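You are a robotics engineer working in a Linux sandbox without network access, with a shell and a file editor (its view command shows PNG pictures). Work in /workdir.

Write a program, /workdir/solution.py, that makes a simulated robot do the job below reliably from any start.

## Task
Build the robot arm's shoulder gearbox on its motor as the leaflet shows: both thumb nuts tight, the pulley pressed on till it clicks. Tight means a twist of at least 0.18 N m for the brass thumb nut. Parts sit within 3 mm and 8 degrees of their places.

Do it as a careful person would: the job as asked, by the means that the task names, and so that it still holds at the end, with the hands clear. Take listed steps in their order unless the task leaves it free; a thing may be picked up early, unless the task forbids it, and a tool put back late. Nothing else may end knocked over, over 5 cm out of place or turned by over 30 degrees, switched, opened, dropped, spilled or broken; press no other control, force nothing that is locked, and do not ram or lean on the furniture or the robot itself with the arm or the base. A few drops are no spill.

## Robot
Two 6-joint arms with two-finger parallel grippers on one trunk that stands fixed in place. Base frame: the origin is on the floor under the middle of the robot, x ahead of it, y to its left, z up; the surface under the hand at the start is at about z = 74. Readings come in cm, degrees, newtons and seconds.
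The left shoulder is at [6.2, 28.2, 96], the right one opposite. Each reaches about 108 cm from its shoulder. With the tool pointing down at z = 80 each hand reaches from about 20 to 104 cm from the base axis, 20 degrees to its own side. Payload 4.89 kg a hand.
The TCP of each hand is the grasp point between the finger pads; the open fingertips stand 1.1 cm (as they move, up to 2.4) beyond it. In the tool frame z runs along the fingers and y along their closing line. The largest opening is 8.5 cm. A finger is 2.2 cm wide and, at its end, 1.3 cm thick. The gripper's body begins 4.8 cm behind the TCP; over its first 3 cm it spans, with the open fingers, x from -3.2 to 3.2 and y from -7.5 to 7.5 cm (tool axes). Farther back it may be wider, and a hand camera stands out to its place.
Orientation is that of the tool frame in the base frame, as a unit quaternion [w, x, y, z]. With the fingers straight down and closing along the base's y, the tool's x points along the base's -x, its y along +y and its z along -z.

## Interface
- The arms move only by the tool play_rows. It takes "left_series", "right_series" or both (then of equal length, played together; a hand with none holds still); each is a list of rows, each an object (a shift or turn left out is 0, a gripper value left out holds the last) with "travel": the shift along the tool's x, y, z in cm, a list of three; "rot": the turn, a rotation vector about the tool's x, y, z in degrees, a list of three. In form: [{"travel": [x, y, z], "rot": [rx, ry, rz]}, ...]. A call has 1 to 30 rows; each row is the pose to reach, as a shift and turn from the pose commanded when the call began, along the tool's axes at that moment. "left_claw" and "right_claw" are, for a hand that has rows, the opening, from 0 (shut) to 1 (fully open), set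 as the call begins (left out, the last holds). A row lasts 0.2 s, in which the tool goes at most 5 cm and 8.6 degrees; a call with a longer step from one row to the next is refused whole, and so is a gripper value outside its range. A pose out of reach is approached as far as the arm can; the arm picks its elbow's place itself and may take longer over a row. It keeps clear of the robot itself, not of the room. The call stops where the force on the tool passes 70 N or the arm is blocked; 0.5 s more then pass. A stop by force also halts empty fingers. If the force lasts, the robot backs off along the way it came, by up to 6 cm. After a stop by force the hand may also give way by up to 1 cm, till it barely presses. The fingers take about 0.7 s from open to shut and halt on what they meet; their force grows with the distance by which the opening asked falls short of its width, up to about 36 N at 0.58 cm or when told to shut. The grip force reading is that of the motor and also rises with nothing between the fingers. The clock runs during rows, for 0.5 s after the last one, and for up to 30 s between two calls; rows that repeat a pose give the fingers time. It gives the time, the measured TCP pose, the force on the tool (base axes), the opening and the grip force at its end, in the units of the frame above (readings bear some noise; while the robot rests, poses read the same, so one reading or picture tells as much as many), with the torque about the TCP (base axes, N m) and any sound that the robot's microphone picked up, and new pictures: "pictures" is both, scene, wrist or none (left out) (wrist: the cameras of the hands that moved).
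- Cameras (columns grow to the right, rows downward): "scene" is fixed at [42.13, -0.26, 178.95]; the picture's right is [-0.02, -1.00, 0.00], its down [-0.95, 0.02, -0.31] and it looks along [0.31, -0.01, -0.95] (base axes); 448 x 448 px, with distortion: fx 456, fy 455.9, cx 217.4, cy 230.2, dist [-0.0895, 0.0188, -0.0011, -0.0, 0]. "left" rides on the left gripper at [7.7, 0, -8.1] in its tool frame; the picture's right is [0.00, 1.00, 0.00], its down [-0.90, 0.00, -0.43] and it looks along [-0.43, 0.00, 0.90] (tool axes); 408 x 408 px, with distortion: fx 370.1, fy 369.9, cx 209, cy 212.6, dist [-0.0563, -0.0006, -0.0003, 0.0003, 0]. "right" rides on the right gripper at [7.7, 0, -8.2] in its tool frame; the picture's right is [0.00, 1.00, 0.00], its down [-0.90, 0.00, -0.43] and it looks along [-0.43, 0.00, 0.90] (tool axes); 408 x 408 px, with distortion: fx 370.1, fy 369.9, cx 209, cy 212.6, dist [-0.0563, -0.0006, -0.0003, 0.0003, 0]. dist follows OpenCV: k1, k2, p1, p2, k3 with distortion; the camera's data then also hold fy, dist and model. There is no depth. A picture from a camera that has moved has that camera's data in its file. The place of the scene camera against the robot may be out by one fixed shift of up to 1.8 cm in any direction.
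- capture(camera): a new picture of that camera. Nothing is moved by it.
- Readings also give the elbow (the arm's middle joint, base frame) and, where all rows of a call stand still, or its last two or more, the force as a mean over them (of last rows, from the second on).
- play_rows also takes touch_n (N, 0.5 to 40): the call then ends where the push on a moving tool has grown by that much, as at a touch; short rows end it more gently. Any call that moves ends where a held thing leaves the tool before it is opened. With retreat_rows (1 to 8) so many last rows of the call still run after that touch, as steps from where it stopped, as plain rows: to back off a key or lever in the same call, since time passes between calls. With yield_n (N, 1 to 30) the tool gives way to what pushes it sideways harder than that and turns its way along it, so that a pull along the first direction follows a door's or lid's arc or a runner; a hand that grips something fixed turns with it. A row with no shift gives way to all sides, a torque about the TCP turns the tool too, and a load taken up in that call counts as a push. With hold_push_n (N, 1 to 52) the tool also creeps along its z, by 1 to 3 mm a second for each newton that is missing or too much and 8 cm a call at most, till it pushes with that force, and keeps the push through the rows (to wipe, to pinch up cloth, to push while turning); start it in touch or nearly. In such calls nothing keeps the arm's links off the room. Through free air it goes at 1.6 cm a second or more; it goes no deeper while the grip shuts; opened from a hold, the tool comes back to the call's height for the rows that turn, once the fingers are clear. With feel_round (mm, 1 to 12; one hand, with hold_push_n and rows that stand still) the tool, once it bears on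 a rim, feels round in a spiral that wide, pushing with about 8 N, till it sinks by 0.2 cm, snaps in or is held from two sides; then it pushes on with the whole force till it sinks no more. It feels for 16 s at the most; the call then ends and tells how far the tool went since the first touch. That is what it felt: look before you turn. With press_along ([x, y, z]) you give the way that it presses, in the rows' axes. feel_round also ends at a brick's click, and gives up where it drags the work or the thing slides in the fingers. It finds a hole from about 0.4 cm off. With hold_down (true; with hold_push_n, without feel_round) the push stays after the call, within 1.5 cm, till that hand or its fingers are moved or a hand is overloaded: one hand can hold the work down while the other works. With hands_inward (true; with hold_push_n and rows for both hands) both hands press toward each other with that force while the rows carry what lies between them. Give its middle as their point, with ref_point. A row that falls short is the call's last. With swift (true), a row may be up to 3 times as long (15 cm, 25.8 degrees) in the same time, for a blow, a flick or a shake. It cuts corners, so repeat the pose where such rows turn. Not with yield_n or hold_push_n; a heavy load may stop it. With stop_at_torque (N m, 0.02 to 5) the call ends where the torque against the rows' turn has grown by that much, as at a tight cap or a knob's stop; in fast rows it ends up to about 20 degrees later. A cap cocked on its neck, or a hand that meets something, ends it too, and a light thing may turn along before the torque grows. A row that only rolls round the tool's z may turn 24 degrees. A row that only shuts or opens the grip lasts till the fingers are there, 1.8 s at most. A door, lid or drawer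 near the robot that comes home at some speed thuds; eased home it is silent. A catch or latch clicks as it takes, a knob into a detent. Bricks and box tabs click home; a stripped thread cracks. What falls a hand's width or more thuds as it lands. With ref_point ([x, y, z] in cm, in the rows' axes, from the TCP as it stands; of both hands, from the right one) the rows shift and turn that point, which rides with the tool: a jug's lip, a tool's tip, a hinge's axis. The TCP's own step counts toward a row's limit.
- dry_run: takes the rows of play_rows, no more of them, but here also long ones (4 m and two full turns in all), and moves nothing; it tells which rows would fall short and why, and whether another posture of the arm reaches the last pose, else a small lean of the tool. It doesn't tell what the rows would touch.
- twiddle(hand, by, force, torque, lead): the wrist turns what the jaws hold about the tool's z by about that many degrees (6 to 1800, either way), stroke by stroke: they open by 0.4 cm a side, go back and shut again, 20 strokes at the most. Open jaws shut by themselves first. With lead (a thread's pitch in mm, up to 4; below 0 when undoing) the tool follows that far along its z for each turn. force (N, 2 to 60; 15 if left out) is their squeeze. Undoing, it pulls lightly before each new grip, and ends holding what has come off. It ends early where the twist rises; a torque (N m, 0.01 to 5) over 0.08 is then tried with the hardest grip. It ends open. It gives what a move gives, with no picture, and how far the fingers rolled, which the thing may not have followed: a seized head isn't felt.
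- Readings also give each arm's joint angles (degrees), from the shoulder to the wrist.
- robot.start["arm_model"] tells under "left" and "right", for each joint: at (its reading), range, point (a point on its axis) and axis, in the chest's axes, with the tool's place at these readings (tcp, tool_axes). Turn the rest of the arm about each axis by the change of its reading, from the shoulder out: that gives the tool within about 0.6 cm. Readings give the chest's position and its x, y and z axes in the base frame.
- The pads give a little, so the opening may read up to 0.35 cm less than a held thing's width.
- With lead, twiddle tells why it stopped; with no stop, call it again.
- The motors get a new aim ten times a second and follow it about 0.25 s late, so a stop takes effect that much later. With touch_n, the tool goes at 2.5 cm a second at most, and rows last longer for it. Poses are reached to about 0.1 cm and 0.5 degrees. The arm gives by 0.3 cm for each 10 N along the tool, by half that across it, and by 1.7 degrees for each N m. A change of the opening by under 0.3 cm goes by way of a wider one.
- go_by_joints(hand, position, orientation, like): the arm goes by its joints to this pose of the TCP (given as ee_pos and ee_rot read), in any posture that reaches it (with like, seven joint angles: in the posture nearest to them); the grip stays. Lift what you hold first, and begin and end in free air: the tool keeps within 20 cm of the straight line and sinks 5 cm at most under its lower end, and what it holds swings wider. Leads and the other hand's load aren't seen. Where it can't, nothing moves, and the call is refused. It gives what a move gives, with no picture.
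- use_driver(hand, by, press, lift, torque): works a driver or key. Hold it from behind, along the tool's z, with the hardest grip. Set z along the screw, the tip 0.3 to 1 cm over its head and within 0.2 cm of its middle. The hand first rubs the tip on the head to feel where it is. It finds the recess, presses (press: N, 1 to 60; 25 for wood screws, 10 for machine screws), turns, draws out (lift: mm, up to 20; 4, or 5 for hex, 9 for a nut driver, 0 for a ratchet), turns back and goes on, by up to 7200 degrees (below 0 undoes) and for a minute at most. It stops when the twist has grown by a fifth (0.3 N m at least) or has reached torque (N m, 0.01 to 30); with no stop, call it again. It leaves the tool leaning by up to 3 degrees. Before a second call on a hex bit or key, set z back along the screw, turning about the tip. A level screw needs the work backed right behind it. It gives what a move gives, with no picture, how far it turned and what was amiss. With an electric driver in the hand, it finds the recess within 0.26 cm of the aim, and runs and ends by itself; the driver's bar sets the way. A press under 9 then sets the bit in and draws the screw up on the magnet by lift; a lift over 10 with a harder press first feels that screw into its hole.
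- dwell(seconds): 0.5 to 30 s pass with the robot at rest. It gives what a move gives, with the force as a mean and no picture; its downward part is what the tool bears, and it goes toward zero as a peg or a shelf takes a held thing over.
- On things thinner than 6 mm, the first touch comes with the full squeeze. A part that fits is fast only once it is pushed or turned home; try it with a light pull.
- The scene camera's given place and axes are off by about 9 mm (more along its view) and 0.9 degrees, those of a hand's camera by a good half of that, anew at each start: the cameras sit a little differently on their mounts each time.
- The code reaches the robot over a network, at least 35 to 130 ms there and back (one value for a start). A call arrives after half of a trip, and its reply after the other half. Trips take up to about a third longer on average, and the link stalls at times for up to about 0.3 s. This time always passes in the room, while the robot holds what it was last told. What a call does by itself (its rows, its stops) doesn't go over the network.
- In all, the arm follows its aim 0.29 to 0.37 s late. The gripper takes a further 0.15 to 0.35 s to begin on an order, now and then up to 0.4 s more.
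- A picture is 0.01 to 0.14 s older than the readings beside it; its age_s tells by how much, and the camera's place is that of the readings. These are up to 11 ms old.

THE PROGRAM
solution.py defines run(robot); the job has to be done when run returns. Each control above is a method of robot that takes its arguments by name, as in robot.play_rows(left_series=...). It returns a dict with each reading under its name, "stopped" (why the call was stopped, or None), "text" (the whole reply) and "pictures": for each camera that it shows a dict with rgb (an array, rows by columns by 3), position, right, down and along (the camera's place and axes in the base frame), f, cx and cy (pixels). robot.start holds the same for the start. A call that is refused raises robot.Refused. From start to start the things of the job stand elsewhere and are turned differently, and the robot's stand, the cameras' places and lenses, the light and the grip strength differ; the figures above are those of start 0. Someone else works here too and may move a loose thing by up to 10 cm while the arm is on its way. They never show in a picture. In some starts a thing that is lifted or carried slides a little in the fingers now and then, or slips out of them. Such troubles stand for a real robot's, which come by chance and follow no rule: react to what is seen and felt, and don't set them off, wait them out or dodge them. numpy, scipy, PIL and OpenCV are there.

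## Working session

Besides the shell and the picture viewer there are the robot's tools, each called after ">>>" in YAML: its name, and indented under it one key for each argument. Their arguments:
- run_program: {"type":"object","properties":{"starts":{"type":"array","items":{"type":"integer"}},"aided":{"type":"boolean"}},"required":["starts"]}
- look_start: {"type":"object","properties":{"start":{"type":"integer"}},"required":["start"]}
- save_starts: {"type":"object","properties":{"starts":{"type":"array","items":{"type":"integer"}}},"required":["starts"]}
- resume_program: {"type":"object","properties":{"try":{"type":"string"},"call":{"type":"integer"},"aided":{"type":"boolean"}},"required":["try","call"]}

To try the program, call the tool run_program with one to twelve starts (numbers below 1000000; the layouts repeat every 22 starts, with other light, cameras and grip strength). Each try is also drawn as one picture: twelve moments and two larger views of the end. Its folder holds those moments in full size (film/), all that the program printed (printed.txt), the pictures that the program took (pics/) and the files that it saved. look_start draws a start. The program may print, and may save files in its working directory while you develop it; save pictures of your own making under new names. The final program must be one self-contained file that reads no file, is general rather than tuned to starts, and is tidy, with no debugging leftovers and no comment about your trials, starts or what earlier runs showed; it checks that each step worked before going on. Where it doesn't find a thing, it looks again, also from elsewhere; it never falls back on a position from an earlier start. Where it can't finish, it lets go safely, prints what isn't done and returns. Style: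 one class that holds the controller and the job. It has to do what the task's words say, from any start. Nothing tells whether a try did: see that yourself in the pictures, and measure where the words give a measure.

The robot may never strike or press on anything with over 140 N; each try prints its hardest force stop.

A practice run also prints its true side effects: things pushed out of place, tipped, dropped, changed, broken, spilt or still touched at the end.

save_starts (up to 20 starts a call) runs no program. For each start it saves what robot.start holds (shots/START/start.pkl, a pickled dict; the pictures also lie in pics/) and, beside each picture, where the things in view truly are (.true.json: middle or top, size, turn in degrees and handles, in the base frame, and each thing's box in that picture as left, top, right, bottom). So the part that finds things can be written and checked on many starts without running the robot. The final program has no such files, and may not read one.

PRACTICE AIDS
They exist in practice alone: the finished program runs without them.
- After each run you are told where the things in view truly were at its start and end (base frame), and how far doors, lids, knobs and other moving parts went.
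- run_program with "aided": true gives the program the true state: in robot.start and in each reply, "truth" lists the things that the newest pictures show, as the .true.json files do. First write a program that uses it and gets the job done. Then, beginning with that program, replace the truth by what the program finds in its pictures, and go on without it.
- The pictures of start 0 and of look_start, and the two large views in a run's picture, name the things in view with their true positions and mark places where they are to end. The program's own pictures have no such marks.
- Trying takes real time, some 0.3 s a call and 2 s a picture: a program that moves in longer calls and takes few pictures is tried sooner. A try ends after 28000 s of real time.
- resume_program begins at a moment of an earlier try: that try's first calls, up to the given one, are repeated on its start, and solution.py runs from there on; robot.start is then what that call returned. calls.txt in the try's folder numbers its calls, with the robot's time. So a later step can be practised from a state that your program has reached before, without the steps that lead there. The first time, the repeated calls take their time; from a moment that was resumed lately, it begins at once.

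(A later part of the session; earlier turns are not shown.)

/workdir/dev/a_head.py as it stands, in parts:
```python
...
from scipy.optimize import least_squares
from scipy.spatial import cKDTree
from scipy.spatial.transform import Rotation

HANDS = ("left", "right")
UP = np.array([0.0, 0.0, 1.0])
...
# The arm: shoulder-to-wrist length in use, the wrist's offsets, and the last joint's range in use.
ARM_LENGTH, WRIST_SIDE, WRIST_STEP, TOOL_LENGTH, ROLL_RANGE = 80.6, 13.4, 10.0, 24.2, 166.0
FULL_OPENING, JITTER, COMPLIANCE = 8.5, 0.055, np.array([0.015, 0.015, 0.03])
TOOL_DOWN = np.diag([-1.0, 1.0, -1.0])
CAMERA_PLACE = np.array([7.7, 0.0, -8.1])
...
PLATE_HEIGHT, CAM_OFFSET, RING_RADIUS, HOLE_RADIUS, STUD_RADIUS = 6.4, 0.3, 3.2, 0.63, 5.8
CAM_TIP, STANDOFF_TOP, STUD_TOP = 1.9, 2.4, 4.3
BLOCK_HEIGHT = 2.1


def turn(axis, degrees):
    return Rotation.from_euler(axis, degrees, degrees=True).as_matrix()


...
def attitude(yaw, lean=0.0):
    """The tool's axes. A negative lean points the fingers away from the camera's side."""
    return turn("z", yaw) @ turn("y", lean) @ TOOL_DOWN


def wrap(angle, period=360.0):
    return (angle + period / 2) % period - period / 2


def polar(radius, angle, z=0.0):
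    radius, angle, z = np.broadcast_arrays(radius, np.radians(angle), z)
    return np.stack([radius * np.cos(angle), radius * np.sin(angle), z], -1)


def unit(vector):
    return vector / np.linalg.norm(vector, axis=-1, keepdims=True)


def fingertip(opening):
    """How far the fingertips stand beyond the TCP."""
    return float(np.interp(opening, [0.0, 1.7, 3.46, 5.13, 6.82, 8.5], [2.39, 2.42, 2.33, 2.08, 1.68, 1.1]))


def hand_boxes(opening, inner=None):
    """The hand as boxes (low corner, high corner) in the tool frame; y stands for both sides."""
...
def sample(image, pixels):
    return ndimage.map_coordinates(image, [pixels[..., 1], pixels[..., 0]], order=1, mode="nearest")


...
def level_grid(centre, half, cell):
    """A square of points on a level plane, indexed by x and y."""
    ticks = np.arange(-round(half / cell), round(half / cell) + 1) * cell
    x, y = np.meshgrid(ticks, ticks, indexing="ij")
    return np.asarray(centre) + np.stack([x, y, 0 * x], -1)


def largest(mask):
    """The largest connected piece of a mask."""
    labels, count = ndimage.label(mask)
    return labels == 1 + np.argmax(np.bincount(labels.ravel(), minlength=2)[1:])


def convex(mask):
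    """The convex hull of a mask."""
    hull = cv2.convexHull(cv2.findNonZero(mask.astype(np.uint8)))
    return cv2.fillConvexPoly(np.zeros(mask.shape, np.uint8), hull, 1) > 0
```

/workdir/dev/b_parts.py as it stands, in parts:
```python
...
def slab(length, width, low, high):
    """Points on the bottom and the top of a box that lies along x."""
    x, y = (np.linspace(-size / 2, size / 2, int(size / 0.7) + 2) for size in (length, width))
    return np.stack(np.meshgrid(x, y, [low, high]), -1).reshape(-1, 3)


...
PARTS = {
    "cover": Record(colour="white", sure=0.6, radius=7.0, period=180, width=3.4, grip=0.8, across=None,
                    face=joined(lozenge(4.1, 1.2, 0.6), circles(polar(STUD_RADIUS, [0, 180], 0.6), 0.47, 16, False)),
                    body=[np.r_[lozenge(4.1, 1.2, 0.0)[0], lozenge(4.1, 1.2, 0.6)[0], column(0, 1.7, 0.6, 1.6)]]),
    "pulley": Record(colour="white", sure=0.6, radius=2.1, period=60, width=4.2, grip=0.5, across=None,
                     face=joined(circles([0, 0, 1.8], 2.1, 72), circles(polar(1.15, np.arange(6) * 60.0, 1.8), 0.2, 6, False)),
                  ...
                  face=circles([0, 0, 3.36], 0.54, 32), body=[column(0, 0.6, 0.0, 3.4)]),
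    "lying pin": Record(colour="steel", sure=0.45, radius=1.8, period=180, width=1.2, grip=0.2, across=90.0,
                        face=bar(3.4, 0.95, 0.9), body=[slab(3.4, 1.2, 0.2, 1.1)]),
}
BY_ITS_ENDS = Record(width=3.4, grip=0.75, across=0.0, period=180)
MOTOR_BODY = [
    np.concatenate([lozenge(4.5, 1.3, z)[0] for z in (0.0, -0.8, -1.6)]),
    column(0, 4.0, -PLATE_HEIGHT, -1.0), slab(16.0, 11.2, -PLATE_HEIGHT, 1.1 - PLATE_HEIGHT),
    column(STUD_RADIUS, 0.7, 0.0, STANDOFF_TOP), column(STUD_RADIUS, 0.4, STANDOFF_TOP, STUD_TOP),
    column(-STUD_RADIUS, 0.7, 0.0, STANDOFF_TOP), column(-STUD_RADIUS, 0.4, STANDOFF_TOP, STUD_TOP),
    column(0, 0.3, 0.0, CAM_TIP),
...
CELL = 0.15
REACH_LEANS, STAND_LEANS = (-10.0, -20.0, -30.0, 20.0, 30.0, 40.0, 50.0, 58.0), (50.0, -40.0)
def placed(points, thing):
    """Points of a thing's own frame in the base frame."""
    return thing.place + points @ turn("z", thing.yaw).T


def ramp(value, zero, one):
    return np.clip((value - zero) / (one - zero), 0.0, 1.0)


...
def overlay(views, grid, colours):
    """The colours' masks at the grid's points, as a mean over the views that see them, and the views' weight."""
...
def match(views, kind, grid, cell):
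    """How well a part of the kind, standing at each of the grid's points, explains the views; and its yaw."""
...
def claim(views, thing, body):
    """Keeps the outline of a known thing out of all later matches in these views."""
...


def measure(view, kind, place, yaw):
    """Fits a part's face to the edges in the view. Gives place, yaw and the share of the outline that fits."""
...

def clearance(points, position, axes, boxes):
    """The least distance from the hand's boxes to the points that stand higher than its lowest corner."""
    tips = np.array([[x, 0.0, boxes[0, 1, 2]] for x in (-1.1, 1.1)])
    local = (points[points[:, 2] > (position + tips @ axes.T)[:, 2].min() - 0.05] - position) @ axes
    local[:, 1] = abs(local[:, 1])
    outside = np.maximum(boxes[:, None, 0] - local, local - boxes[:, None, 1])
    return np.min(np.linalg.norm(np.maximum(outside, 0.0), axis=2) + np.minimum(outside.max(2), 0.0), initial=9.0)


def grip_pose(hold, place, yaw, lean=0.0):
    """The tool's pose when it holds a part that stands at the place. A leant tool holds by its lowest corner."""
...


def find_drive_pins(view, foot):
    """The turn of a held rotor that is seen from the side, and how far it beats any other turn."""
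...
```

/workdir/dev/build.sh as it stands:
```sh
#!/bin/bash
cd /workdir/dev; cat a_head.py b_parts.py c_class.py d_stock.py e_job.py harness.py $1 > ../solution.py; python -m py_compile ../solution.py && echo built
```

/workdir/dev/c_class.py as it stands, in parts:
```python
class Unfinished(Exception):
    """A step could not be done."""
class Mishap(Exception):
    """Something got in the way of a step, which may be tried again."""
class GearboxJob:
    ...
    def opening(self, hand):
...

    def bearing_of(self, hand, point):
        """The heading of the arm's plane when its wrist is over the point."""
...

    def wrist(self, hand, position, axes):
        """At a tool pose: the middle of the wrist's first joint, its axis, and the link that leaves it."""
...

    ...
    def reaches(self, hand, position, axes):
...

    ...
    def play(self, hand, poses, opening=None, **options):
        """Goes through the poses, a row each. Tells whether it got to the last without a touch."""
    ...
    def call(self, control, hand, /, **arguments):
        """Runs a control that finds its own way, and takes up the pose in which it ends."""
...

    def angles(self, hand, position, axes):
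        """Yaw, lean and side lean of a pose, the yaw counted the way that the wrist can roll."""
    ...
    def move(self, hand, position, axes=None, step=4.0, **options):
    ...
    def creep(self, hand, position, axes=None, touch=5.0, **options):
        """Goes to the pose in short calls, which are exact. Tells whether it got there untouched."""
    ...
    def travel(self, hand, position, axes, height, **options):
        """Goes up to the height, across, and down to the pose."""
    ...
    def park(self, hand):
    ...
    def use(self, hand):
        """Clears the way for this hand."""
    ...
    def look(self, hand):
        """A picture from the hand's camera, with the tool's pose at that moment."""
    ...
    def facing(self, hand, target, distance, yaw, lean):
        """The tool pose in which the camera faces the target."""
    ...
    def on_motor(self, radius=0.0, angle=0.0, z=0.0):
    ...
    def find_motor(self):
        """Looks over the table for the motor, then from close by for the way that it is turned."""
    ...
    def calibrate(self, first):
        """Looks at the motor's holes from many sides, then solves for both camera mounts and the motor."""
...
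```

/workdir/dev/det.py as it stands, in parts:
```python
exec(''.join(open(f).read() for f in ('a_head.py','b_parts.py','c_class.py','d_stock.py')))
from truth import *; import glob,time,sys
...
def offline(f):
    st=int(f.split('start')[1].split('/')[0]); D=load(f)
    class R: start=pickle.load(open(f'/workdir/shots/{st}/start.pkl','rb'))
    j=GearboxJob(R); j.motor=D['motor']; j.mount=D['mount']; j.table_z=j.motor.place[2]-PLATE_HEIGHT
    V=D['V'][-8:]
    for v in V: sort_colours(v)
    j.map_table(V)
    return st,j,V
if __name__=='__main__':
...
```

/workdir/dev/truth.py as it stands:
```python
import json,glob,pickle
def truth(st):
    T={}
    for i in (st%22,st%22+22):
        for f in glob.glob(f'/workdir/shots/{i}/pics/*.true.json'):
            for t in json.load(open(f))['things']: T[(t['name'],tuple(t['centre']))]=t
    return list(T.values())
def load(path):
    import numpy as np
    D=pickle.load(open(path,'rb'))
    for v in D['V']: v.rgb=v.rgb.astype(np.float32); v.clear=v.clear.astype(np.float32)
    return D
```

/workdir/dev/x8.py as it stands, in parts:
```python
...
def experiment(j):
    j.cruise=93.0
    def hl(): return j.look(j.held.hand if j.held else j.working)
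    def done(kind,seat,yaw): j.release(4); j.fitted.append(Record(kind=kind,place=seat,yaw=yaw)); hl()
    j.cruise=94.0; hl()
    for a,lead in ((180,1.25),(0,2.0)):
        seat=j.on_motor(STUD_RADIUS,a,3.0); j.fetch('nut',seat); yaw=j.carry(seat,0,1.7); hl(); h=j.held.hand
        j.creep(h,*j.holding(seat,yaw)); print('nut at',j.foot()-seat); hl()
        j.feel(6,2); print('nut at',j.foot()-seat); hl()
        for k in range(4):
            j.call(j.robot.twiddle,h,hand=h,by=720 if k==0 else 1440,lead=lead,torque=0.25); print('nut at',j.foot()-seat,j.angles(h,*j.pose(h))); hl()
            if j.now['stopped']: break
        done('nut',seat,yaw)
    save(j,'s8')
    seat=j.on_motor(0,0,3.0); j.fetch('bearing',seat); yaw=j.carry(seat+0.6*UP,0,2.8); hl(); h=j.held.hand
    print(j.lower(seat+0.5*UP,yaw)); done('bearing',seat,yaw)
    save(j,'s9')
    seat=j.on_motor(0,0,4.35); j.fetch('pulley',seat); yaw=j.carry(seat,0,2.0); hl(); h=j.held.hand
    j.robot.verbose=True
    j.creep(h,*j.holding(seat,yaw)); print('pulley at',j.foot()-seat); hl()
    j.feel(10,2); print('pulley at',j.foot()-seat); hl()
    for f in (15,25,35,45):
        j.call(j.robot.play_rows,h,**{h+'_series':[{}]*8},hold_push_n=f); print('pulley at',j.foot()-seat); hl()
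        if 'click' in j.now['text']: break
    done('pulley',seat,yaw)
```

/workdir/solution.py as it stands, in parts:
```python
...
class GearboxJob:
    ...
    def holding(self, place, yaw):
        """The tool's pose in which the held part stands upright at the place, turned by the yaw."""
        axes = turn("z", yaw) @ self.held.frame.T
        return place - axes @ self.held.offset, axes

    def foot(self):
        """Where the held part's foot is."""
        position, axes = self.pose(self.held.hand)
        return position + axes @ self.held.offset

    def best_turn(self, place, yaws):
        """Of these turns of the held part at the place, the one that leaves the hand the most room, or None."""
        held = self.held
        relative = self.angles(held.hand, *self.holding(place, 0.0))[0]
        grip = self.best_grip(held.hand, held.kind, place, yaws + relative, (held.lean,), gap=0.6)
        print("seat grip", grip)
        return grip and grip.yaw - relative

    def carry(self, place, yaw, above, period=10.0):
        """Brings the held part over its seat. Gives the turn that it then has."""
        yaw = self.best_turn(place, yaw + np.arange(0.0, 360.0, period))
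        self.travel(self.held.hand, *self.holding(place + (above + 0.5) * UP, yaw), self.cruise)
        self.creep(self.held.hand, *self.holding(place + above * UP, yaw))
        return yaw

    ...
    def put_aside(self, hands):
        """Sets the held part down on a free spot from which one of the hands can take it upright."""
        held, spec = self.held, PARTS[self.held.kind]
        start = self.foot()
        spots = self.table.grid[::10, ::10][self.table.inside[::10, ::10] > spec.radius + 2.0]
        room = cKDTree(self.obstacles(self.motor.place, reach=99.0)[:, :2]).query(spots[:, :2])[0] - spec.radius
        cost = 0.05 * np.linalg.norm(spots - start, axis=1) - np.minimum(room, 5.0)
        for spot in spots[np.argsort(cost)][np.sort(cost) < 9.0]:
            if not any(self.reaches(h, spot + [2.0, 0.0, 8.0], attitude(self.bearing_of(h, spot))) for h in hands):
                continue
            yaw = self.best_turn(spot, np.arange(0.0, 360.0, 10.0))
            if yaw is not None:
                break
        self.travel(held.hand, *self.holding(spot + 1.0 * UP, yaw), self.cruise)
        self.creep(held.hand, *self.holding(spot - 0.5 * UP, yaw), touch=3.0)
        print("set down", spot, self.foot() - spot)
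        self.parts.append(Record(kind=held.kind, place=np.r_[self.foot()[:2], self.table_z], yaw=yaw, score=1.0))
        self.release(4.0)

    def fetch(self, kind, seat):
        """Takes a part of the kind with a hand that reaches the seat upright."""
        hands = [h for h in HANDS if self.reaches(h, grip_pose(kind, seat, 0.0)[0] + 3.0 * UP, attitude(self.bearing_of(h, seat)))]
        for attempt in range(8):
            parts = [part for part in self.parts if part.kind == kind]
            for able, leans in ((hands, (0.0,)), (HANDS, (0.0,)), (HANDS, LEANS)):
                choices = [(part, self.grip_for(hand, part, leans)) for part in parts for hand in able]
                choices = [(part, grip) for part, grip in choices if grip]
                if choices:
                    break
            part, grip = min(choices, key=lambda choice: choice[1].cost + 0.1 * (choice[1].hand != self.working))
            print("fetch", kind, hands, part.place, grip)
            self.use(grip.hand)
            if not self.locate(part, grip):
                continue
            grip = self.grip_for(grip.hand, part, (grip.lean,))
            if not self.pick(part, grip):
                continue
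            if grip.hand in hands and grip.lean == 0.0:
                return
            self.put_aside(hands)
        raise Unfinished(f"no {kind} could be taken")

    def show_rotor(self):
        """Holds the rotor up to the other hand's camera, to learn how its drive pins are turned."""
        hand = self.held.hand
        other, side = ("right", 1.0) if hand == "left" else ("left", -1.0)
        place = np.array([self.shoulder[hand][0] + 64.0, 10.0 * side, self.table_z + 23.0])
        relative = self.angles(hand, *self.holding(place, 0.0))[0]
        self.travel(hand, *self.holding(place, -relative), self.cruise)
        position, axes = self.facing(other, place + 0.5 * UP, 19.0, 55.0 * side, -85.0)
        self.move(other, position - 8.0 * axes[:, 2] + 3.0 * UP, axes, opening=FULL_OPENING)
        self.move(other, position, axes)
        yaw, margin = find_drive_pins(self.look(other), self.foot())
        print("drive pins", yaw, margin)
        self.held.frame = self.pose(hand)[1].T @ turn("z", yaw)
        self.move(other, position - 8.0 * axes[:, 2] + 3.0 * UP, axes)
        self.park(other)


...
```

View /tmp/m.png

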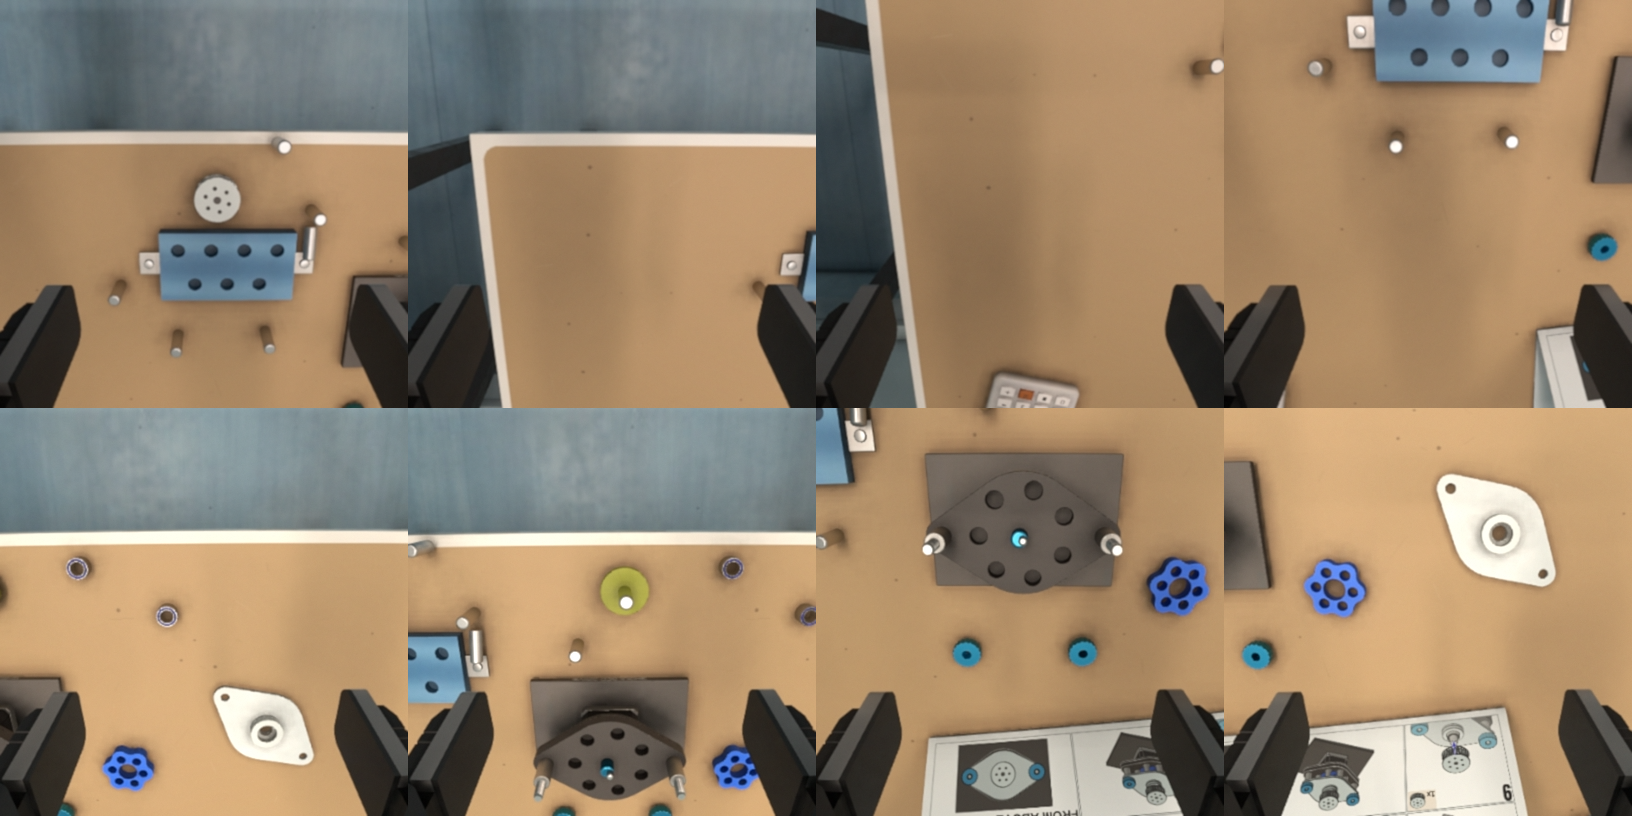

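```bash
cd /workdir/dev && mkdir -p old && cp *.py old/ && python - <<'E'
import re
p='b_parts.py'; s=open(p).read()
s=s.replace('''BY_ITS_ENDS = Record(width=3.4, grip=0.75, across=0.0, period=180)
''','''BY_ITS_ENDS = Record(width=3.4, grip=0.75, across=0.0, period=180)
NEEDED = {"bearing": 2, "disc": 1, "pin": 7, "rotor": 1, "cover": 1, "nut": 2, "pulley": 1}
''')
s=s.replace('''def ramp(value, zero, one):''','''def family(kind):
    """The name of a part, whichever way up it is."""
    return kind.split()[-1]


def height_of(kind):
    return np.concatenate(PARTS[kind].body)[:, 2].max()


def ramp(value, zero, one):''')
s=s.replace('''def clearance(points''','''def sight(view, kind, place, reach):
    """The best match for a part within the reach of a place, with its score, measured."""
    grid = level_grid(place, PARTS[kind].radius + reach + 1.5, 0.1)
    score, yaws = match([view], kind, grid, 0.1)
    score[np.linalg.norm(grid - place, axis=2) > reach] = -1.0
    cell = np.unravel_index(score.argmax(), score.shape)
    place, yaw, share = measure(view, kind, grid[cell], yaws[cell])
    return Record(kind=kind, place=place, yaw=yaw, score=score[cell], share=share)


def clearance(points''')
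open(p,'w').write(s)
p='a_head.py'; s=open(p).read()
s=s.replace('''ARM_LENGTH, WRIST_SIDE, WRIST_STEP, TOOL_LENGTH, ROLL_RANGE = 80.6, 13.4, 10.0, 24.2, 166.0
''','''ARM_LENGTH, WRIST_SIDE, WRIST_STEP, TOOL_LENGTH, ROLL_RANGE = 80.6, 13.4, 10.0, 24.2, 166.0
WRIST_RADIUS = 6.5
''')
s=s.replace('''CAM_TIP, STANDOFF_TOP, STUD_TOP = 1.9, 2.4, 4.3
BLOCK_HEIGHT = 2.1
''','''CAM_TIP, STANDOFF_TOP, COVER_TOP, BOSS_TOP, STUD_TOP, SHAFT_TOP = 1.9, 2.4, 3.0, 4.0, 4.3, 6.0
PIN_FOOT, ROTOR_FOOT, PULLEY_FOOT = -1.0, 0.45, 4.35
THREAD_PITCH, NUT_TORQUE = 1.25, 0.3
BLOCK_HEIGHT = 2.1
''')
open(p,'w').write(s)
E
cat > d_stock.py <<'E'

    # ----------------------------------------------------------- loose parts

    def missing(self):
        """The kinds of which too few are known."""
        kinds = [family(part.kind) for part in self.parts + self.fitted]
        return {kind for kind, count in NEEDED.items() if kinds.count(kind) < count}

    def take_stock(self):
        """Lists the loose parts. While some are missing, it looks closely at doubtful ones, and from elsewhere."""
        for shift in (0.0, 5.0, -5.0):
            earlier = self.parts
            for part in self.survey(shift) + earlier:
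                if family(part.kind) in self.missing() and self.is_new(part):
                    hand = min(HANDS, key=lambda h: np.linalg.norm(part.place - self.shoulder[h]))
                    self.parts.append(part)
                    self.locate(part, hand, self.bearing_of(hand, part.place))
            print("stock", self.missing(), [(p.kind, p.place[:2].round(1).tolist(), round(float(p.score), 2)) for p in self.parts])
            if not self.missing():
                return

    def survey(self, shift):
        """Looks over the whole table. Lists the parts that it is sure of, and gives the others, the best first."""
        views = []
        for hand in sorted(HANDS, key=lambda h: h != self.working):
            self.use(hand)
            side = 1.0 if hand == "left" else -1.0
            for ahead, aside, lean in ((-8.0, 11.0, -10.0), (-8.0, 35.0, -10.0), (13.0, 35.0, 8.0), (13.0, 11.0, 8.0)):
                target = np.r_[self.motor.place[:2] * [1.0, 0.6] + [ahead + shift, side * aside + shift], self.table_z]
                pose = self.facing(hand, target, 36.0, 4.0 * shift, lean - shift)
                self.travel(hand, *pose, self.cruise, opening=FULL_OPENING)
                views.append(self.look(hand))
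        found = self.map_table(views)
        self.parts = [part for part in found if part.kind != "lying pin" and self.inside(part.place) > 2.0]
        return sorted((part for part in found if self.inside(part.place) > -1.0), key=lambda part: -part.score)

    def map_table(self, views):
        """Finds the table's extent and the fixed things on it. Gives what look like loose parts."""
        grid = level_grid(np.r_[self.motor.place[:2] * [1.0, 0.6], self.table_z], 60.0, CELL)[220:-160]
        layers = [overlay([view], grid, ["table"]) for view in views]
        seen = np.max([weight for _, weight in layers], 0) > 0.1
        bare = np.max([masks[0] * (weight > 0.1) for masks, weight in layers], 0) > 0.5
        top = convex(largest(ndimage.binary_opening(bare, iterations=2)))
        self.table = Record(grid=grid, inside=depth_in(top))

        wood = overlay(views, grid + BLOCK_HEIGHT * UP, ["wood"])[0][0] > 0.5
        wood = largest(ndimage.binary_opening(wood & (self.table.inside > 3.0), iterations=3))
        self.block = Record(place=self.motor.place, yaw=0.0, body=[])
        if wood.sum() * CELL ** 2 > 30.0:
            centre, size, yaw = cv2.minAreaRect(grid[wood][:, :2].astype(np.float32))
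            tabs = [slab(2.2, 2.3, 0.0, 0.55) + [end * (max(size) / 2 + 1.1), 0.0, 0.0] for end in (1, -1)]
            self.block = Record(place=np.r_[centre, self.table_z], yaw=yaw + 90.0 * (size[0] < size[1]),
                                body=tabs + [slab(max(size), min(size), 0.0, BLOCK_HEIGHT)])
        self.parts = self.find_parts(views, grid)

        # Whatever else hides much of the table may be tall: the taller, the farther in from its rim.
        known = np.zeros(bare.shape, np.uint8)
        for thing, body in self.things():
            for piece in body:
                cells = (placed(piece, thing) - grid[0, 0])[:, 1::-1] / CELL
                cv2.fillConvexPoly(known, cv2.convexHull(cells.round().astype(np.int32)), 1)
        taken = top & ~bare
        height = np.minimum(1.5 + 2.2 * depth_in(taken | ~top), 30.0)
        unknown = ndimage.binary_opening(taken & ~ndimage.binary_dilation(known, iterations=8), iterations=3)
        labels, count = ndimage.label(unknown)
        areas = ndimage.sum(seen, labels, np.arange(1, count + 1)) * CELL ** 2
        tall = np.isin(labels, np.flatnonzero(areas > 12.0) + 1)
        marks = tall & ~ndimage.binary_erosion(tall)
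        marks[::5, ::5] = tall[::5, ::5]
        self.fixtures = np.concatenate([grid[marks] + share * height[marks, None] * UP for share in (0.3, 0.65, 1.0)])
        self.table.inside = depth_in(top & ~tall)
        return self.parts

    def inside(self, points):
        """How far points lie inside the open part of the table."""
        cells = np.atleast_2d(points - self.table.grid[0, 0])[..., 1::-1] / CELL
        return sample(self.table.inside, cells)

    def things(self):
        """All known things, with their bodies."""
        return [(self.motor, MOTOR_BODY), (self.block, self.block.body)] + [
            (part, PARTS[part.kind].body) for part in self.parts + self.fitted]

    def find_parts(self, views, grid):
        """The loose parts that the views show on the grid, the larger kinds first."""
        table = overlay(views, grid, ["table"])[0][0]
        claim(views, self.motor, MOTOR_BODY)
        claim(views, self.block, self.block.body[:2])
        for part in self.fitted:
            claim(views, part, PARTS[part.kind].body)
        found, inside = [], self.inside(grid)
        for kind, spec in PARTS.items():
            score, yaw = match(views, kind, grid, CELL)
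            size = 2 * int((spec.radius + 1.5) / CELL) + 1
            score *= ramp(cv2.blur(table, (size, size)), 0.1, 0.3) * (inside > (0.3 if kind == "lying pin" else -1.0))
            while score.max() > spec.sure:
                cell = np.unravel_index(score.argmax(), score.shape)
                found.append(Record(kind=kind, place=grid[cell].copy(), yaw=yaw[cell], score=score[cell]))
                claim(views, found[-1], spec.body)
                score[np.linalg.norm(grid - grid[cell], axis=2) < 1.8 * spec.radius] = 0.0
        return found

    def is_new(self, part):
        return all(np.linalg.norm(part.place - known.place) > PARTS[known.kind].radius + 0.4 for known in self.parts)

    def forget(self, part):
        self.parts = [other for other in self.parts if other is not part]

    def locate(self, part, hand, yaw):
        """Looks at a part from close by and corrects its place, or forgets it. Tells whether it is there."""
        self.use(hand)
        heading = self.bearing_of(hand, part.place)
        for back in np.arange(0.0, 20.0):
            position = np.r_[part.place[:2], self.table_z + 15.5] - polar(back, heading)
            axes = attitude(heading if back else yaw, -back)
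            if self.reaches(hand, position, axes):
                break
        self.travel(hand, position, axes, self.cruise, opening=FULL_OPENING)
        view = self.look(hand)
        claim([view], self.block, self.block.body[:2])
        seen = sight(view, part.kind, part.place, 1.2)
        print("locate", self.robot.n, part.place, seen)
        there = seen.score > 0.9 * PARTS[part.kind].sure
        if there:
            part.place, part.yaw = seen.place, seen.yaw
        else:
            self.forget(part)
        for other in self.find_parts([view], level_grid(part.place, 13.0, CELL)):
            if other.kind != "lying pin" and self.is_new(other) and self.inside(other.place) > 2.0:
                print("new", other)
                self.parts.append(other)
        return there
E
cat > e_job.py <<'E'

    # -------------------------------------------------------------- planning

    def obstacles(self, but=None):
        pieces = [placed(piece, thing) for thing, body in self.things() if thing is not but for piece in body]
        return np.concatenate([self.fixtures] + pieces)

    def room(self, hand, position, axes, boxes, points):
        """How far the hand and the wrist keep from the points and from the table."""
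        joint, normal, _ = self.wrist(hand, position, axes)
        aside = normal * (WRIST_SIDE if hand == "left" else -WRIST_SIDE)
        housings = np.array([position - TOOL_LENGTH * axes[:, 2], joint, joint + aside / 2, joint + aside])
        lowest = position[2] + np.minimum(boxes[1:, 0] * axes[2], boxes[1:, 1] * axes[2]).sum(1).min()
        return min(clearance(points, position, axes, boxes), lowest - self.table_z - 0.5,
                   cdist(housings, points).min(initial=99.0) - WRIST_RADIUS,
                   housings[:, 2].min() - self.table_z - WRIST_RADIUS - 1.0)

    def best_pose(self, hand, poses, width, gap, but=None, rise=3.0):
        """Of the poses, the one in reach that leaves a hand with this opening the most room, or None."""
        points, boxes = self.obstacles(but), hand_boxes(width + gap, width)
        points = points[np.linalg.norm((points - poses[0][0])[:, :2], axis=1) < 45.0]
        choices = []
        for index, (position, axes) in enumerate(poses):
            if self.reaches(hand, position, axes) and self.reaches(hand, position + rise * UP, axes):
                room = self.room(hand, position, axes, boxes, points)
                yaw, lean, _ = self.angles(hand, position, axes)
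                across = max(0.0, position[1] * (-1.0 if hand == "left" else 1.0))
                cost = abs(yaw - self.bearing_of(hand, position)) / 600 + abs(lean) / 60 + across / 60 - min(room, 1.0)
                choices.append(Record(hand=hand, index=index, position=position, axes=axes, yaw=yaw, room=room,
                                      cost=cost + 0.1 * (hand != self.working), opening=width + gap))
        return min((choice for choice in choices if choice.room > 0.1), key=lambda choice: choice.cost, default=None)

    def plan_grip(self, part, fitters, hands=HANDS):
        """The best way for one of the hands to take a part, or None. A direct grip serves to fit the part
        (for one of the fitters) or to stand it up; any other only to bring it to a better place."""
        spec = PARTS[part.kind]
        if part.kind == "lying pin":
            ways = ((HANDS, spec, STAND_LEANS), (HANDS, spec, (0.0,)), (HANDS, BY_ITS_ENDS, (0.0,)),
                    (HANDS, spec, REACH_LEANS))
        else:
            ways = ((fitters, spec, (0.0,)), (HANDS, spec, (0.0,)), (HANDS, spec, REACH_LEANS))
        for rank, (able, hold, leans) in enumerate(ways):
            yaws = np.arange(0.0, 360.0, 10.0)
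            if hold.across is not None:
                yaws = part.yaw + hold.across - 90.0 + np.arange(0.0, 360.0, hold.period)
            back = 0.7 * (leans is STAND_LEANS)
            poses = [grip_pose(hold, part.place + polar(back * np.sign(lean), yaw), yaw, lean)
                     for lean in leans for yaw in yaws]
            gap = 2.0 if hold is BY_ITS_ENDS else 1.0
            grips = [self.best_pose(hand, poses, hold.width, gap, part) for hand in hands if hand in able]
            if any(grips):
                grip = min(filter(None, grips), key=lambda grip: grip.cost)
                grip.part, grip.hold, grip.direct, grip.cost = part, hold, rank == 0, grip.cost + 3.0 * rank
                return grip
        return None

    def fitters(self, kind, seat):
        """The hands that can hold a part of the kind upright in its seat."""
        spec = PARTS[kind]
        poses = [grip_pose(spec, seat, yaw) for yaw in np.arange(0.0, 360.0, 10.0)]
        return [hand for hand in HANDS
                if any(self.reaches(hand, position + 5.0 * UP, axes) for position, axes in poses)]

    def best_turn(self, place, yaws):
        """Of these turns of the held part at the place, the one that leaves the hand the most room, or None."""
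        choice = self.best_pose(self.held.hand, [self.holding(place, yaw) for yaw in yaws], self.held.width, 0.7)
        return choice and yaws[choice.index]

    def free_spot(self, fitters):
        """A place on the table, and a turn, at which the held part can be set down and taken directly."""
        held, spec = self.held, PARTS[self.held.kind]
        spots = self.table.grid[::10, ::10][self.table.inside[::10, ::10] > spec.radius + 3.0]
        spots = spots[[any(self.reaches(hand, spot + [2.0, 0.0, 8.0], attitude(self.bearing_of(hand, spot)))
                           for hand in fitters) for spot in spots]]
        room = cKDTree(self.obstacles()[:, :2]).query(spots[:, :2])[0] - spec.radius
        cost = 0.05 * np.linalg.norm(spots - self.foot(), axis=1) - np.minimum(room, 5.0)
        for spot in spots[np.argsort(cost)][room[np.argsort(cost)] > 1.0]:
            yaw = self.best_turn(spot, np.arange(0.0, 360.0, 15.0))
            if yaw is not None:
                grip = self.plan_grip(Record(kind=held.kind, place=spot, yaw=yaw), fitters)
                if grip and grip.direct:
                    return spot, yaw
        raise Unfinished(f"there is no free spot for the {held.kind}")

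    # -------------------------------------------------------------- handling

    def set_opening(self, hand, opening):
        self.play(hand, [self.aim[hand]], opening=opening)

    def pick(self, grip):
        """Takes a part that was just located. A lying pin that is taken directly counts as upright from then on."""
        hand, part = grip.hand, grip.part
        above = grip.position + (height_of(part.kind) - grip.hold.grip + 0.8) * UP
        self.travel(hand, np.r_[above[:2], self.aim[hand][0][2]], grip.axes,
                    self.cruise if grip.axes[2, 2] > -0.99 else 0.0, opening=grip.opening)
        self.set_opening(hand, grip.opening)
        self.move(hand, above, grip.axes, step=2.5)
        if not (self.move(hand, grip.position + 0.4 * UP, grip.axes, step=0.5, touch_n=4.0)
                and self.creep(hand, grip.position, grip.axes)):
            raise Mishap(f"the fingers met something beside the {part.kind}")
        self.set_opening(hand, 0.0)
        if abs(self.opening(hand) - grip.hold.width) > 0.4:
            print("missed", self.opening(hand))
            self.set_opening(hand, grip.opening)
            raise Mishap(f"the fingers missed the {part.kind}")
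        tcp, axes = self.pose(hand)
        kind, foot, frame = part.kind, part.place, turn("z", part.yaw)
        if kind == "lying pin" and grip.direct:
            downward = unit(axes[:, 2] * [1.0, 1.0, 0.0])
            kind, foot = "pin", foot + 0.6 * UP + 1.7 * downward
            frame = np.stack([UP, np.cross(UP, downward), -downward], 1)
        self.held = Record(kind=kind, hand=hand, width=self.opening(hand), frame=axes.T @ frame,
                           offset=axes.T @ (foot - tcp) * [1.0, 0.0, 1.0])
        print("gripped", self.robot.n, part.kind, self.opening(hand), axes.T @ (foot - tcp), self.force(hand))
        self.forget(part)
        if grip.direct and part.kind != "lying pin":
            self.check_grip()
        self.move(hand, grip.position + 2.0 * UP, step=1.0)

    def holding(self, place, yaw):
        """The tool's pose in which the held part stands upright at the place, turned by the yaw."""
        axes = turn("z", yaw) @ self.held.frame.T
        return place - axes @ self.held.offset, axes

    def foot(self):
        """Where the held part's foot is."""
        position, axes = self.pose(self.held.hand)
        return position + axes @ self.held.offset

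    def check_grip(self):
        """Looks whether the held part still sits in the fingers as it was taken."""
        view = self.look(self.held.hand)
        seen = sight(view, self.held.kind, self.foot(), 1.0)
        x, y, _ = view.tool @ self.held.frame[:, 0]
        print("in hand", self.robot.n, self.held.kind, (seen.place - self.foot()) @ view.tool, seen.score, seen.share,
              wrap(seen.yaw - np.degrees(np.arctan2(y, x)), PARTS[self.held.kind].period or 1e-9), self.opening(self.held.hand))

    def release(self, rise):
        hand, width = self.held.hand, self.held.width
        self.held = None
        self.set_opening(hand, width + 0.7)
        self.move(hand, self.aim[hand][0] + 2.0 * UP, step=0.8)
        self.move(hand, self.aim[hand][0] + (rise - 2.0) * UP, step=2.5)

    def put_aside(self, fitters):
        """Sets the held part down on a free spot."""
        held = self.held
        spot, yaw = self.free_spot(fitters)
        self.travel(held.hand, *self.holding(spot + 4.5 * UP, yaw), self.cruise)
        if self.move(held.hand, *self.holding(spot + 0.9 * UP, yaw), step=0.5, touch_n=4.0):
            self.creep(held.hand, *self.holding(spot - 0.8 * UP, yaw), touch=3.0)
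        print("set down", self.robot.n, held.kind, spot, self.foot() - spot, self.angles(held.hand, *self.pose(held.hand)))
        if self.foot()[2] > spot[2] + 1.0:
            raise Mishap(f"something is in the way of the {held.kind}")
        self.parts.append(Record(kind=held.kind, place=np.r_[self.foot()[:2], self.table_z], yaw=yaw, score=1.0))
        self.release(5.0)

    def fetch(self, kind, fitters):
        """Takes a part of the kind upright with one of the fitters; it first brings it to them where it must."""
        for _ in range(8):
            grips = [self.plan_grip(part, fitters) for part in self.parts if family(part.kind) == kind]
            if not any(grips):
                raise Mishap(f"no {kind} is to be had")
            grip = min(filter(None, grips), key=lambda grip: grip.cost + 20.0 * (grip.part.kind != kind))
            print("fetch", kind, fitters, grip.part.place, grip.hand, grip.direct, self.angles(grip.hand, grip.position, grip.axes), grip.room, self.now["time"])
            hand, part = grip.hand, grip.part
            if not self.locate(part, hand, grip.yaw if grip.axes[2, 2] < -0.99 else self.bearing_of(hand, part.place)):
                if kind in self.missing():
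                    self.take_stock()
                continue
            grip = self.plan_grip(part, fitters, [hand])
            if grip:
                self.pick(grip)
                if grip.direct and part.kind == kind:
                    return
                self.put_aside(fitters)
        raise Mishap(f"no {kind} could be taken")

    def carry(self, place, yaw, above, period=10.0):
        """Brings the held part over its seat. Gives the turn that it then has."""
        hand = self.held.hand
        yaw = self.best_turn(place, yaw + np.arange(0.0, 360.0, period))
        if yaw is None:
            raise Mishap(f"the hand has no room at the seat of the {self.held.kind}")
        self.travel(hand, *self.holding(place + (above + 1.5) * UP, yaw), self.cruise)
        self.check_grip()
        self.creep(hand, *self.holding(place + above * UP, yaw))
        return yaw

    def push(self, hand, force, rows=3, **options):
        """Pushes along the tool with this force."""
        self.call(self.robot.play_rows, hand, **{hand + "_series": [{}] * rows}, hold_push_n=force, **options)

    def lower(self, place, yaw, slack=0.2, force=12.0):
        """Lowers the held part till its foot is within the slack of the place; on a rim it feels for the way in."""
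        hand = self.held.hand
        for width in (2.0, 3.0, 4.0):
            self.creep(hand, *self.holding(place - 0.4 * UP, yaw), touch=min(force, 8.0))
            print("lowered", self.robot.n, self.held.kind, self.foot() - place, self.force(hand))
            if self.foot()[2] - place[2] > slack:
                self.push(hand, force, feel_round=width)
                print("felt", self.foot() - place)
            if self.foot()[2] - place[2] <= slack:
                return
            self.move(hand, *self.holding(np.r_[place[:2], self.foot()[2] + 0.4], yaw), step=0.3)
        raise Mishap(f"the {self.held.kind} did not go into its seat")

    def inspect(self, kind, seat):
        """Looks at a seat from above, and gives what is seen of the part in it."""
        hand = self.working
        self.move(hand, np.r_[seat[:2], self.motor.place[2] + SHAFT_TOP + 6.0], attitude(self.angles(hand, *self.aim[hand])[0]))
        seen = sight(self.look(hand), kind, seat, 1.0)
        print("inspect", self.robot.n, kind, seen.place - seat, seen.yaw, seen.score, seen.share)
        return seen

    def recover(self, fitters):
        """After a mishap: gets the hand clear, and sets down what it still holds or looks over the table again."""
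        hand = self.working
        if self.held and self.opening(hand) < self.held.width - 0.5:
            self.held = None
        position = self.aim[hand][0]
        self.move(hand, position + 2.0 * UP, step=0.5)
        self.move(hand, np.r_[position[:2], max(position[2] + 2.0, self.cruise)])
        if self.held:
            self.put_aside(fitters)
        else:
            self.take_stock()

    # ------------------------------------------------------------------- job

    def fit(self, kind, seat, insert):
        """One step of the leaflet: fetches a part, lets insert put it into its seat, and checks it there."""
        fitters, trouble = self.fitters(kind, seat), None
        for _ in range(4):
            try:
                if trouble:
                    self.recover(fitters)
                self.fetch(kind, fitters)
                insert(seat)
                seen = self.inspect(kind, seat)
                self.fitted.append(Record(kind=kind, place=seat, yaw=seen.yaw))
                return
            except Mishap as mishap:
                print("MISHAP", self.robot.n, mishap)
                trouble = mishap
        raise Unfinished(str(trouble))

    def insert_cam_bearing(self, seat):
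        """The bearing goes over the motor's shaft first, and then aside onto the cam."""
        between = (seat + self.motor.place) / 2
        yaw = self.carry(between, 0.0, CAM_TIP + 0.3)
        self.creep(self.held.hand, *self.holding(between + (CAM_TIP - 0.4) * UP, yaw))
        self.lower(seat, yaw)
        self.release(4.0)

    def insert_disc(self, seat):
        self.lower(seat, self.carry(seat, self.motor.yaw + 30.0, CAM_TIP + 0.3, 60.0))
        self.release(4.0)

    def insert_pin(self, seat):
        self.lower(seat, self.carry(seat, 0.0, 2.5))
        self.release(4.0)

    def insert_rotor(self, seat):
        self.show_rotor()
        disc = next(part for part in self.fitted if part.kind == "disc")
        self.lower(seat, self.carry(seat, disc.yaw, 2.3, 60.0))
        self.release(5.0)

    def show_rotor(self):
        """Holds the rotor up to the other hand's camera, to learn how its drive pins are turned."""
        hand = self.held.hand
        other, side = ("right", 1.0) if hand == "left" else ("left", -1.0)
        place = np.array([self.shoulder[hand][0] + 64.0, 10.0 * side, self.table_z + 23.0])
        relative = self.angles(hand, *self.holding(place, 0.0))[0]
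        self.travel(hand, *self.holding(place, -relative), self.cruise)
        position, axes = self.facing(other, place + 0.5 * UP, 19.0, 55.0 * side, -85.0)
        self.move(other, position - 8.0 * axes[:, 2] + 3.0 * UP, axes, opening=FULL_OPENING)
        self.move(other, position, axes)
        yaw, margin = find_drive_pins(self.look(other), self.foot())
        print("drive pins", self.robot.n, yaw, margin)
        self.held.frame = self.pose(hand)[1].T @ turn("z", yaw)
        self.move(other, position - 8.0 * axes[:, 2] + 3.0 * UP, axes)
        self.park(other)

    def insert_cover(self, seat):
        self.lower(seat, self.carry(seat, self.motor.yaw, SHAFT_TOP - STANDOFF_TOP + 0.4, 180.0))
        self.release(5.0)

    def insert_nut(self, seat):
        """Sets the nut on its thread and turns it down till it is tight on the cover."""
        hand = self.held.hand
        yaw = self.carry(seat, 0.0, STUD_TOP - COVER_TOP + 0.4)
        self.lower(seat + 0.7 * UP, yaw, 0.25, 6.0)
        for _ in range(6):
            self.call(self.robot.twiddle, hand, hand=hand, by=1440, lead=THREAD_PITCH, torque=NUT_TORQUE)
            print("nut at", self.foot() - seat, self.angles(hand, *self.pose(hand)))
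            if "torque asked for" in self.now["text"]:
                break
        self.release(4.0)

    def insert_top_bearing(self, seat):
        """The fingers let the bearing go at the top of the boss, and then press it home."""
        hand = self.held.hand
        stop = seat + (BOSS_TOP - COVER_TOP - PARTS["bearing"].grip) * UP
        yaw = self.carry(stop + 0.1 * UP, 0.0, SHAFT_TOP - BOSS_TOP + 0.8)
        self.lower(stop, yaw)
        self.release(2.5)
        print("bearing top", self.press(seat + 1.3 * UP, 1.5, 12.0))

    def press(self, top, opening, force):
        """Presses with the fingertips on a part whose top should be here. Gives how much higher it is."""
        hand = self.working
        axes = attitude(self.angles(hand, *self.aim[hand])[0])
        position = top + fingertip(opening) * UP
        self.set_opening(hand, opening)
        self.creep(hand, position - 0.5 * UP, axes)
        print("touch", self.pose(hand)[0] - position, self.force(hand))
        self.push(hand, force, 8)
        excess = self.pose(hand)[0][2] - position[2]
        self.move(hand, position + (excess + 2.0) * UP, axes, step=0.8)
        return excess

    def insert_pulley(self, seat):
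        hand = self.held.hand
        yaw = self.carry(seat, self.motor.yaw, SHAFT_TOP - PULLEY_FOOT + 0.4, 60.0)
        self.robot.verbose = True
        self.lower(seat, yaw, 1.35, 8.0)
        for force in (15.0, 22.0, 30.0):
            self.push(hand, force, 8)
            print("pulley at", self.foot() - seat, self.now["text"], list(self.now))
            if "click" in self.now["text"]:
                break
        self.release(3.5)
        for force in (30.0, 45.0):
            print("pulley top", self.press(seat + 1.8 * UP, 1.6, force))
        self.robot.verbose = False

    def build(self):
        """The steps of the leaflet, in their order."""
        self.calibrate(self.find_motor())
        print("motor", self.motor, self.rms)
        self.take_stock()
        cam = self.on_motor(CAM_OFFSET)
        self.fit("bearing", cam, self.insert_cam_bearing)
        self.fit("disc", cam, self.insert_disc)
        for hole in (0, 3, 4, 1, 2, 5, 6):
            self.fit("pin", self.on_motor(RING_RADIUS, hole * 360 / 7, PIN_FOOT), self.insert_pin)
        next(part for part in self.fitted if part.kind == "disc").yaw = self.inspect("disc", cam).yaw
        self.fit("rotor", self.on_motor(z=ROTOR_FOOT), self.insert_rotor)
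        self.fit("cover", self.on_motor(z=STANDOFF_TOP), self.insert_cover)
        for angle in (0.0, 180.0):
            self.fit("nut", self.on_motor(STUD_RADIUS, angle, COVER_TOP), self.insert_nut)
        self.fit("bearing", self.on_motor(z=COVER_TOP), self.insert_top_bearing)
        self.fit("pulley", self.on_motor(z=PULLEY_FOOT), self.insert_pulley)
        for hand in HANDS:
            self.park(hand)
E
python - <<'E'
p='/workdir/dev/a_head.py'; s=open(p).read()
s=s.replace("from scipy.spatial import cKDTree\n","from scipy.spatial import cKDTree\nfrom scipy.spatial.distance import cdist\n")
open(p,'w').write(s)
p='/workdir/dev/b_parts.py'; s=open(p).read()
s=s.replace('''def family(kind):''','''def depth_in(mask):
    """How far each cell of the table's grid lies inside the mask; below 0 outside."""
    return CELL * (ndimage.distance_transform_edt(mask) - ndimage.distance_transform_edt(~mask))


def family(kind):''')
open(p,'w').write(s)
p='/workdir/dev/det.py'; s=open(p).read()
s=s.replace("'d_stock.py')","'d_stock.py','e_job.py')")
s=s.replace("j.map_table(V)\n","j.found=j.map_table(V); j.parts=[p for p in j.found if j.inside(p.place)>-1]\n")
open(p,'w').write(s)
E
cat > x9.py <<'E'
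STATE=None
def experiment(j):
    j.build()
    print('DONE',j.now['time'],j.robot.n)
E
./build.sh x9.py; python det.py '../runs/00[89]*/log.pkl' | grep -E "start|pin"
```

```text
built
start 9 10.081396579742432 5811 [ -7.27 -21.08  -6.4 ] 90.0 [12.75  7.35  2.1 ]
   pin 0.99/0.10 0.99/0.10 0.99/0.11 0.99/0.09 0.96/0.01
   lying pin 0.67/0.66 0.51 X(118,49) 0.51 X(116,-30) 0.50 X(105,44) 0.50 X(117,-35) 0.49 X(118,-27) 0.48 X(110,6)
start 1 12.530673265457153 4710 [ -7.13 -21.    -6.4 ] 90.0 [13.5   7.35  2.1 ]
   pin 0.99/0.07 0.98/0.05 0.98/0.11 0.98/0.11 0.98/0.07 0.96/0.07
   lying pin 0.97/0.21 0.50 X(116,-42) 0.48 X(107,20) 0.48 X(102,-18) 0.45 X(110,-45) 0.45 X(117,48)
start 15 11.73732614517212 5799 [ -7.35 -21.12  -6.4 ] 90.0 [13.35  7.5   2.1 ]
   pin 0.99/0.07 0.99/0.05 0.99/0.07 0.99/0.11 0.99/0.11 0.98/0.11 0.98/0.14
   lying pin 0.62 X(118,-36) 0.50 X(105,-54) 0.50 X(107,-8) 0.49 X(110,33) 0.47 X(81,-9) 0.46 X(115,-45)
start 6 12.292799949645996 6288 [ -7.12 -21.    -6.4 ] 90.0 [13.5   7.35  2.1 ]
   pin 0.99/0.04 0.99/0.01 0.99/0.05 0.98/0.17 0.98/0.04 0.98/0.11 0.97/0.11
   lying pin 0.50 X(117,-12) 0.50 X(117,48) 0.49 X(115,-42) 0.49 X(101,-10) 0.49 X(104,30)
start 7 10.31897783279419 4599 [ -7.27 -21.03  -6.4 ] 90.0 [12.75  7.35  2.1 ]
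   pin 0.99/0.04 0.98/0.06 0.98/0.05 0.98/0.01 0.98/0.08 0.98/0.17 0.95/0.16
   lying pin 0.58 X(117,-31) 0.51 X(118,27) 0.50 X(117,-40) 0.47 X(81,-4) 0.47 X(115,-16) 0.46 X(105,22)
```

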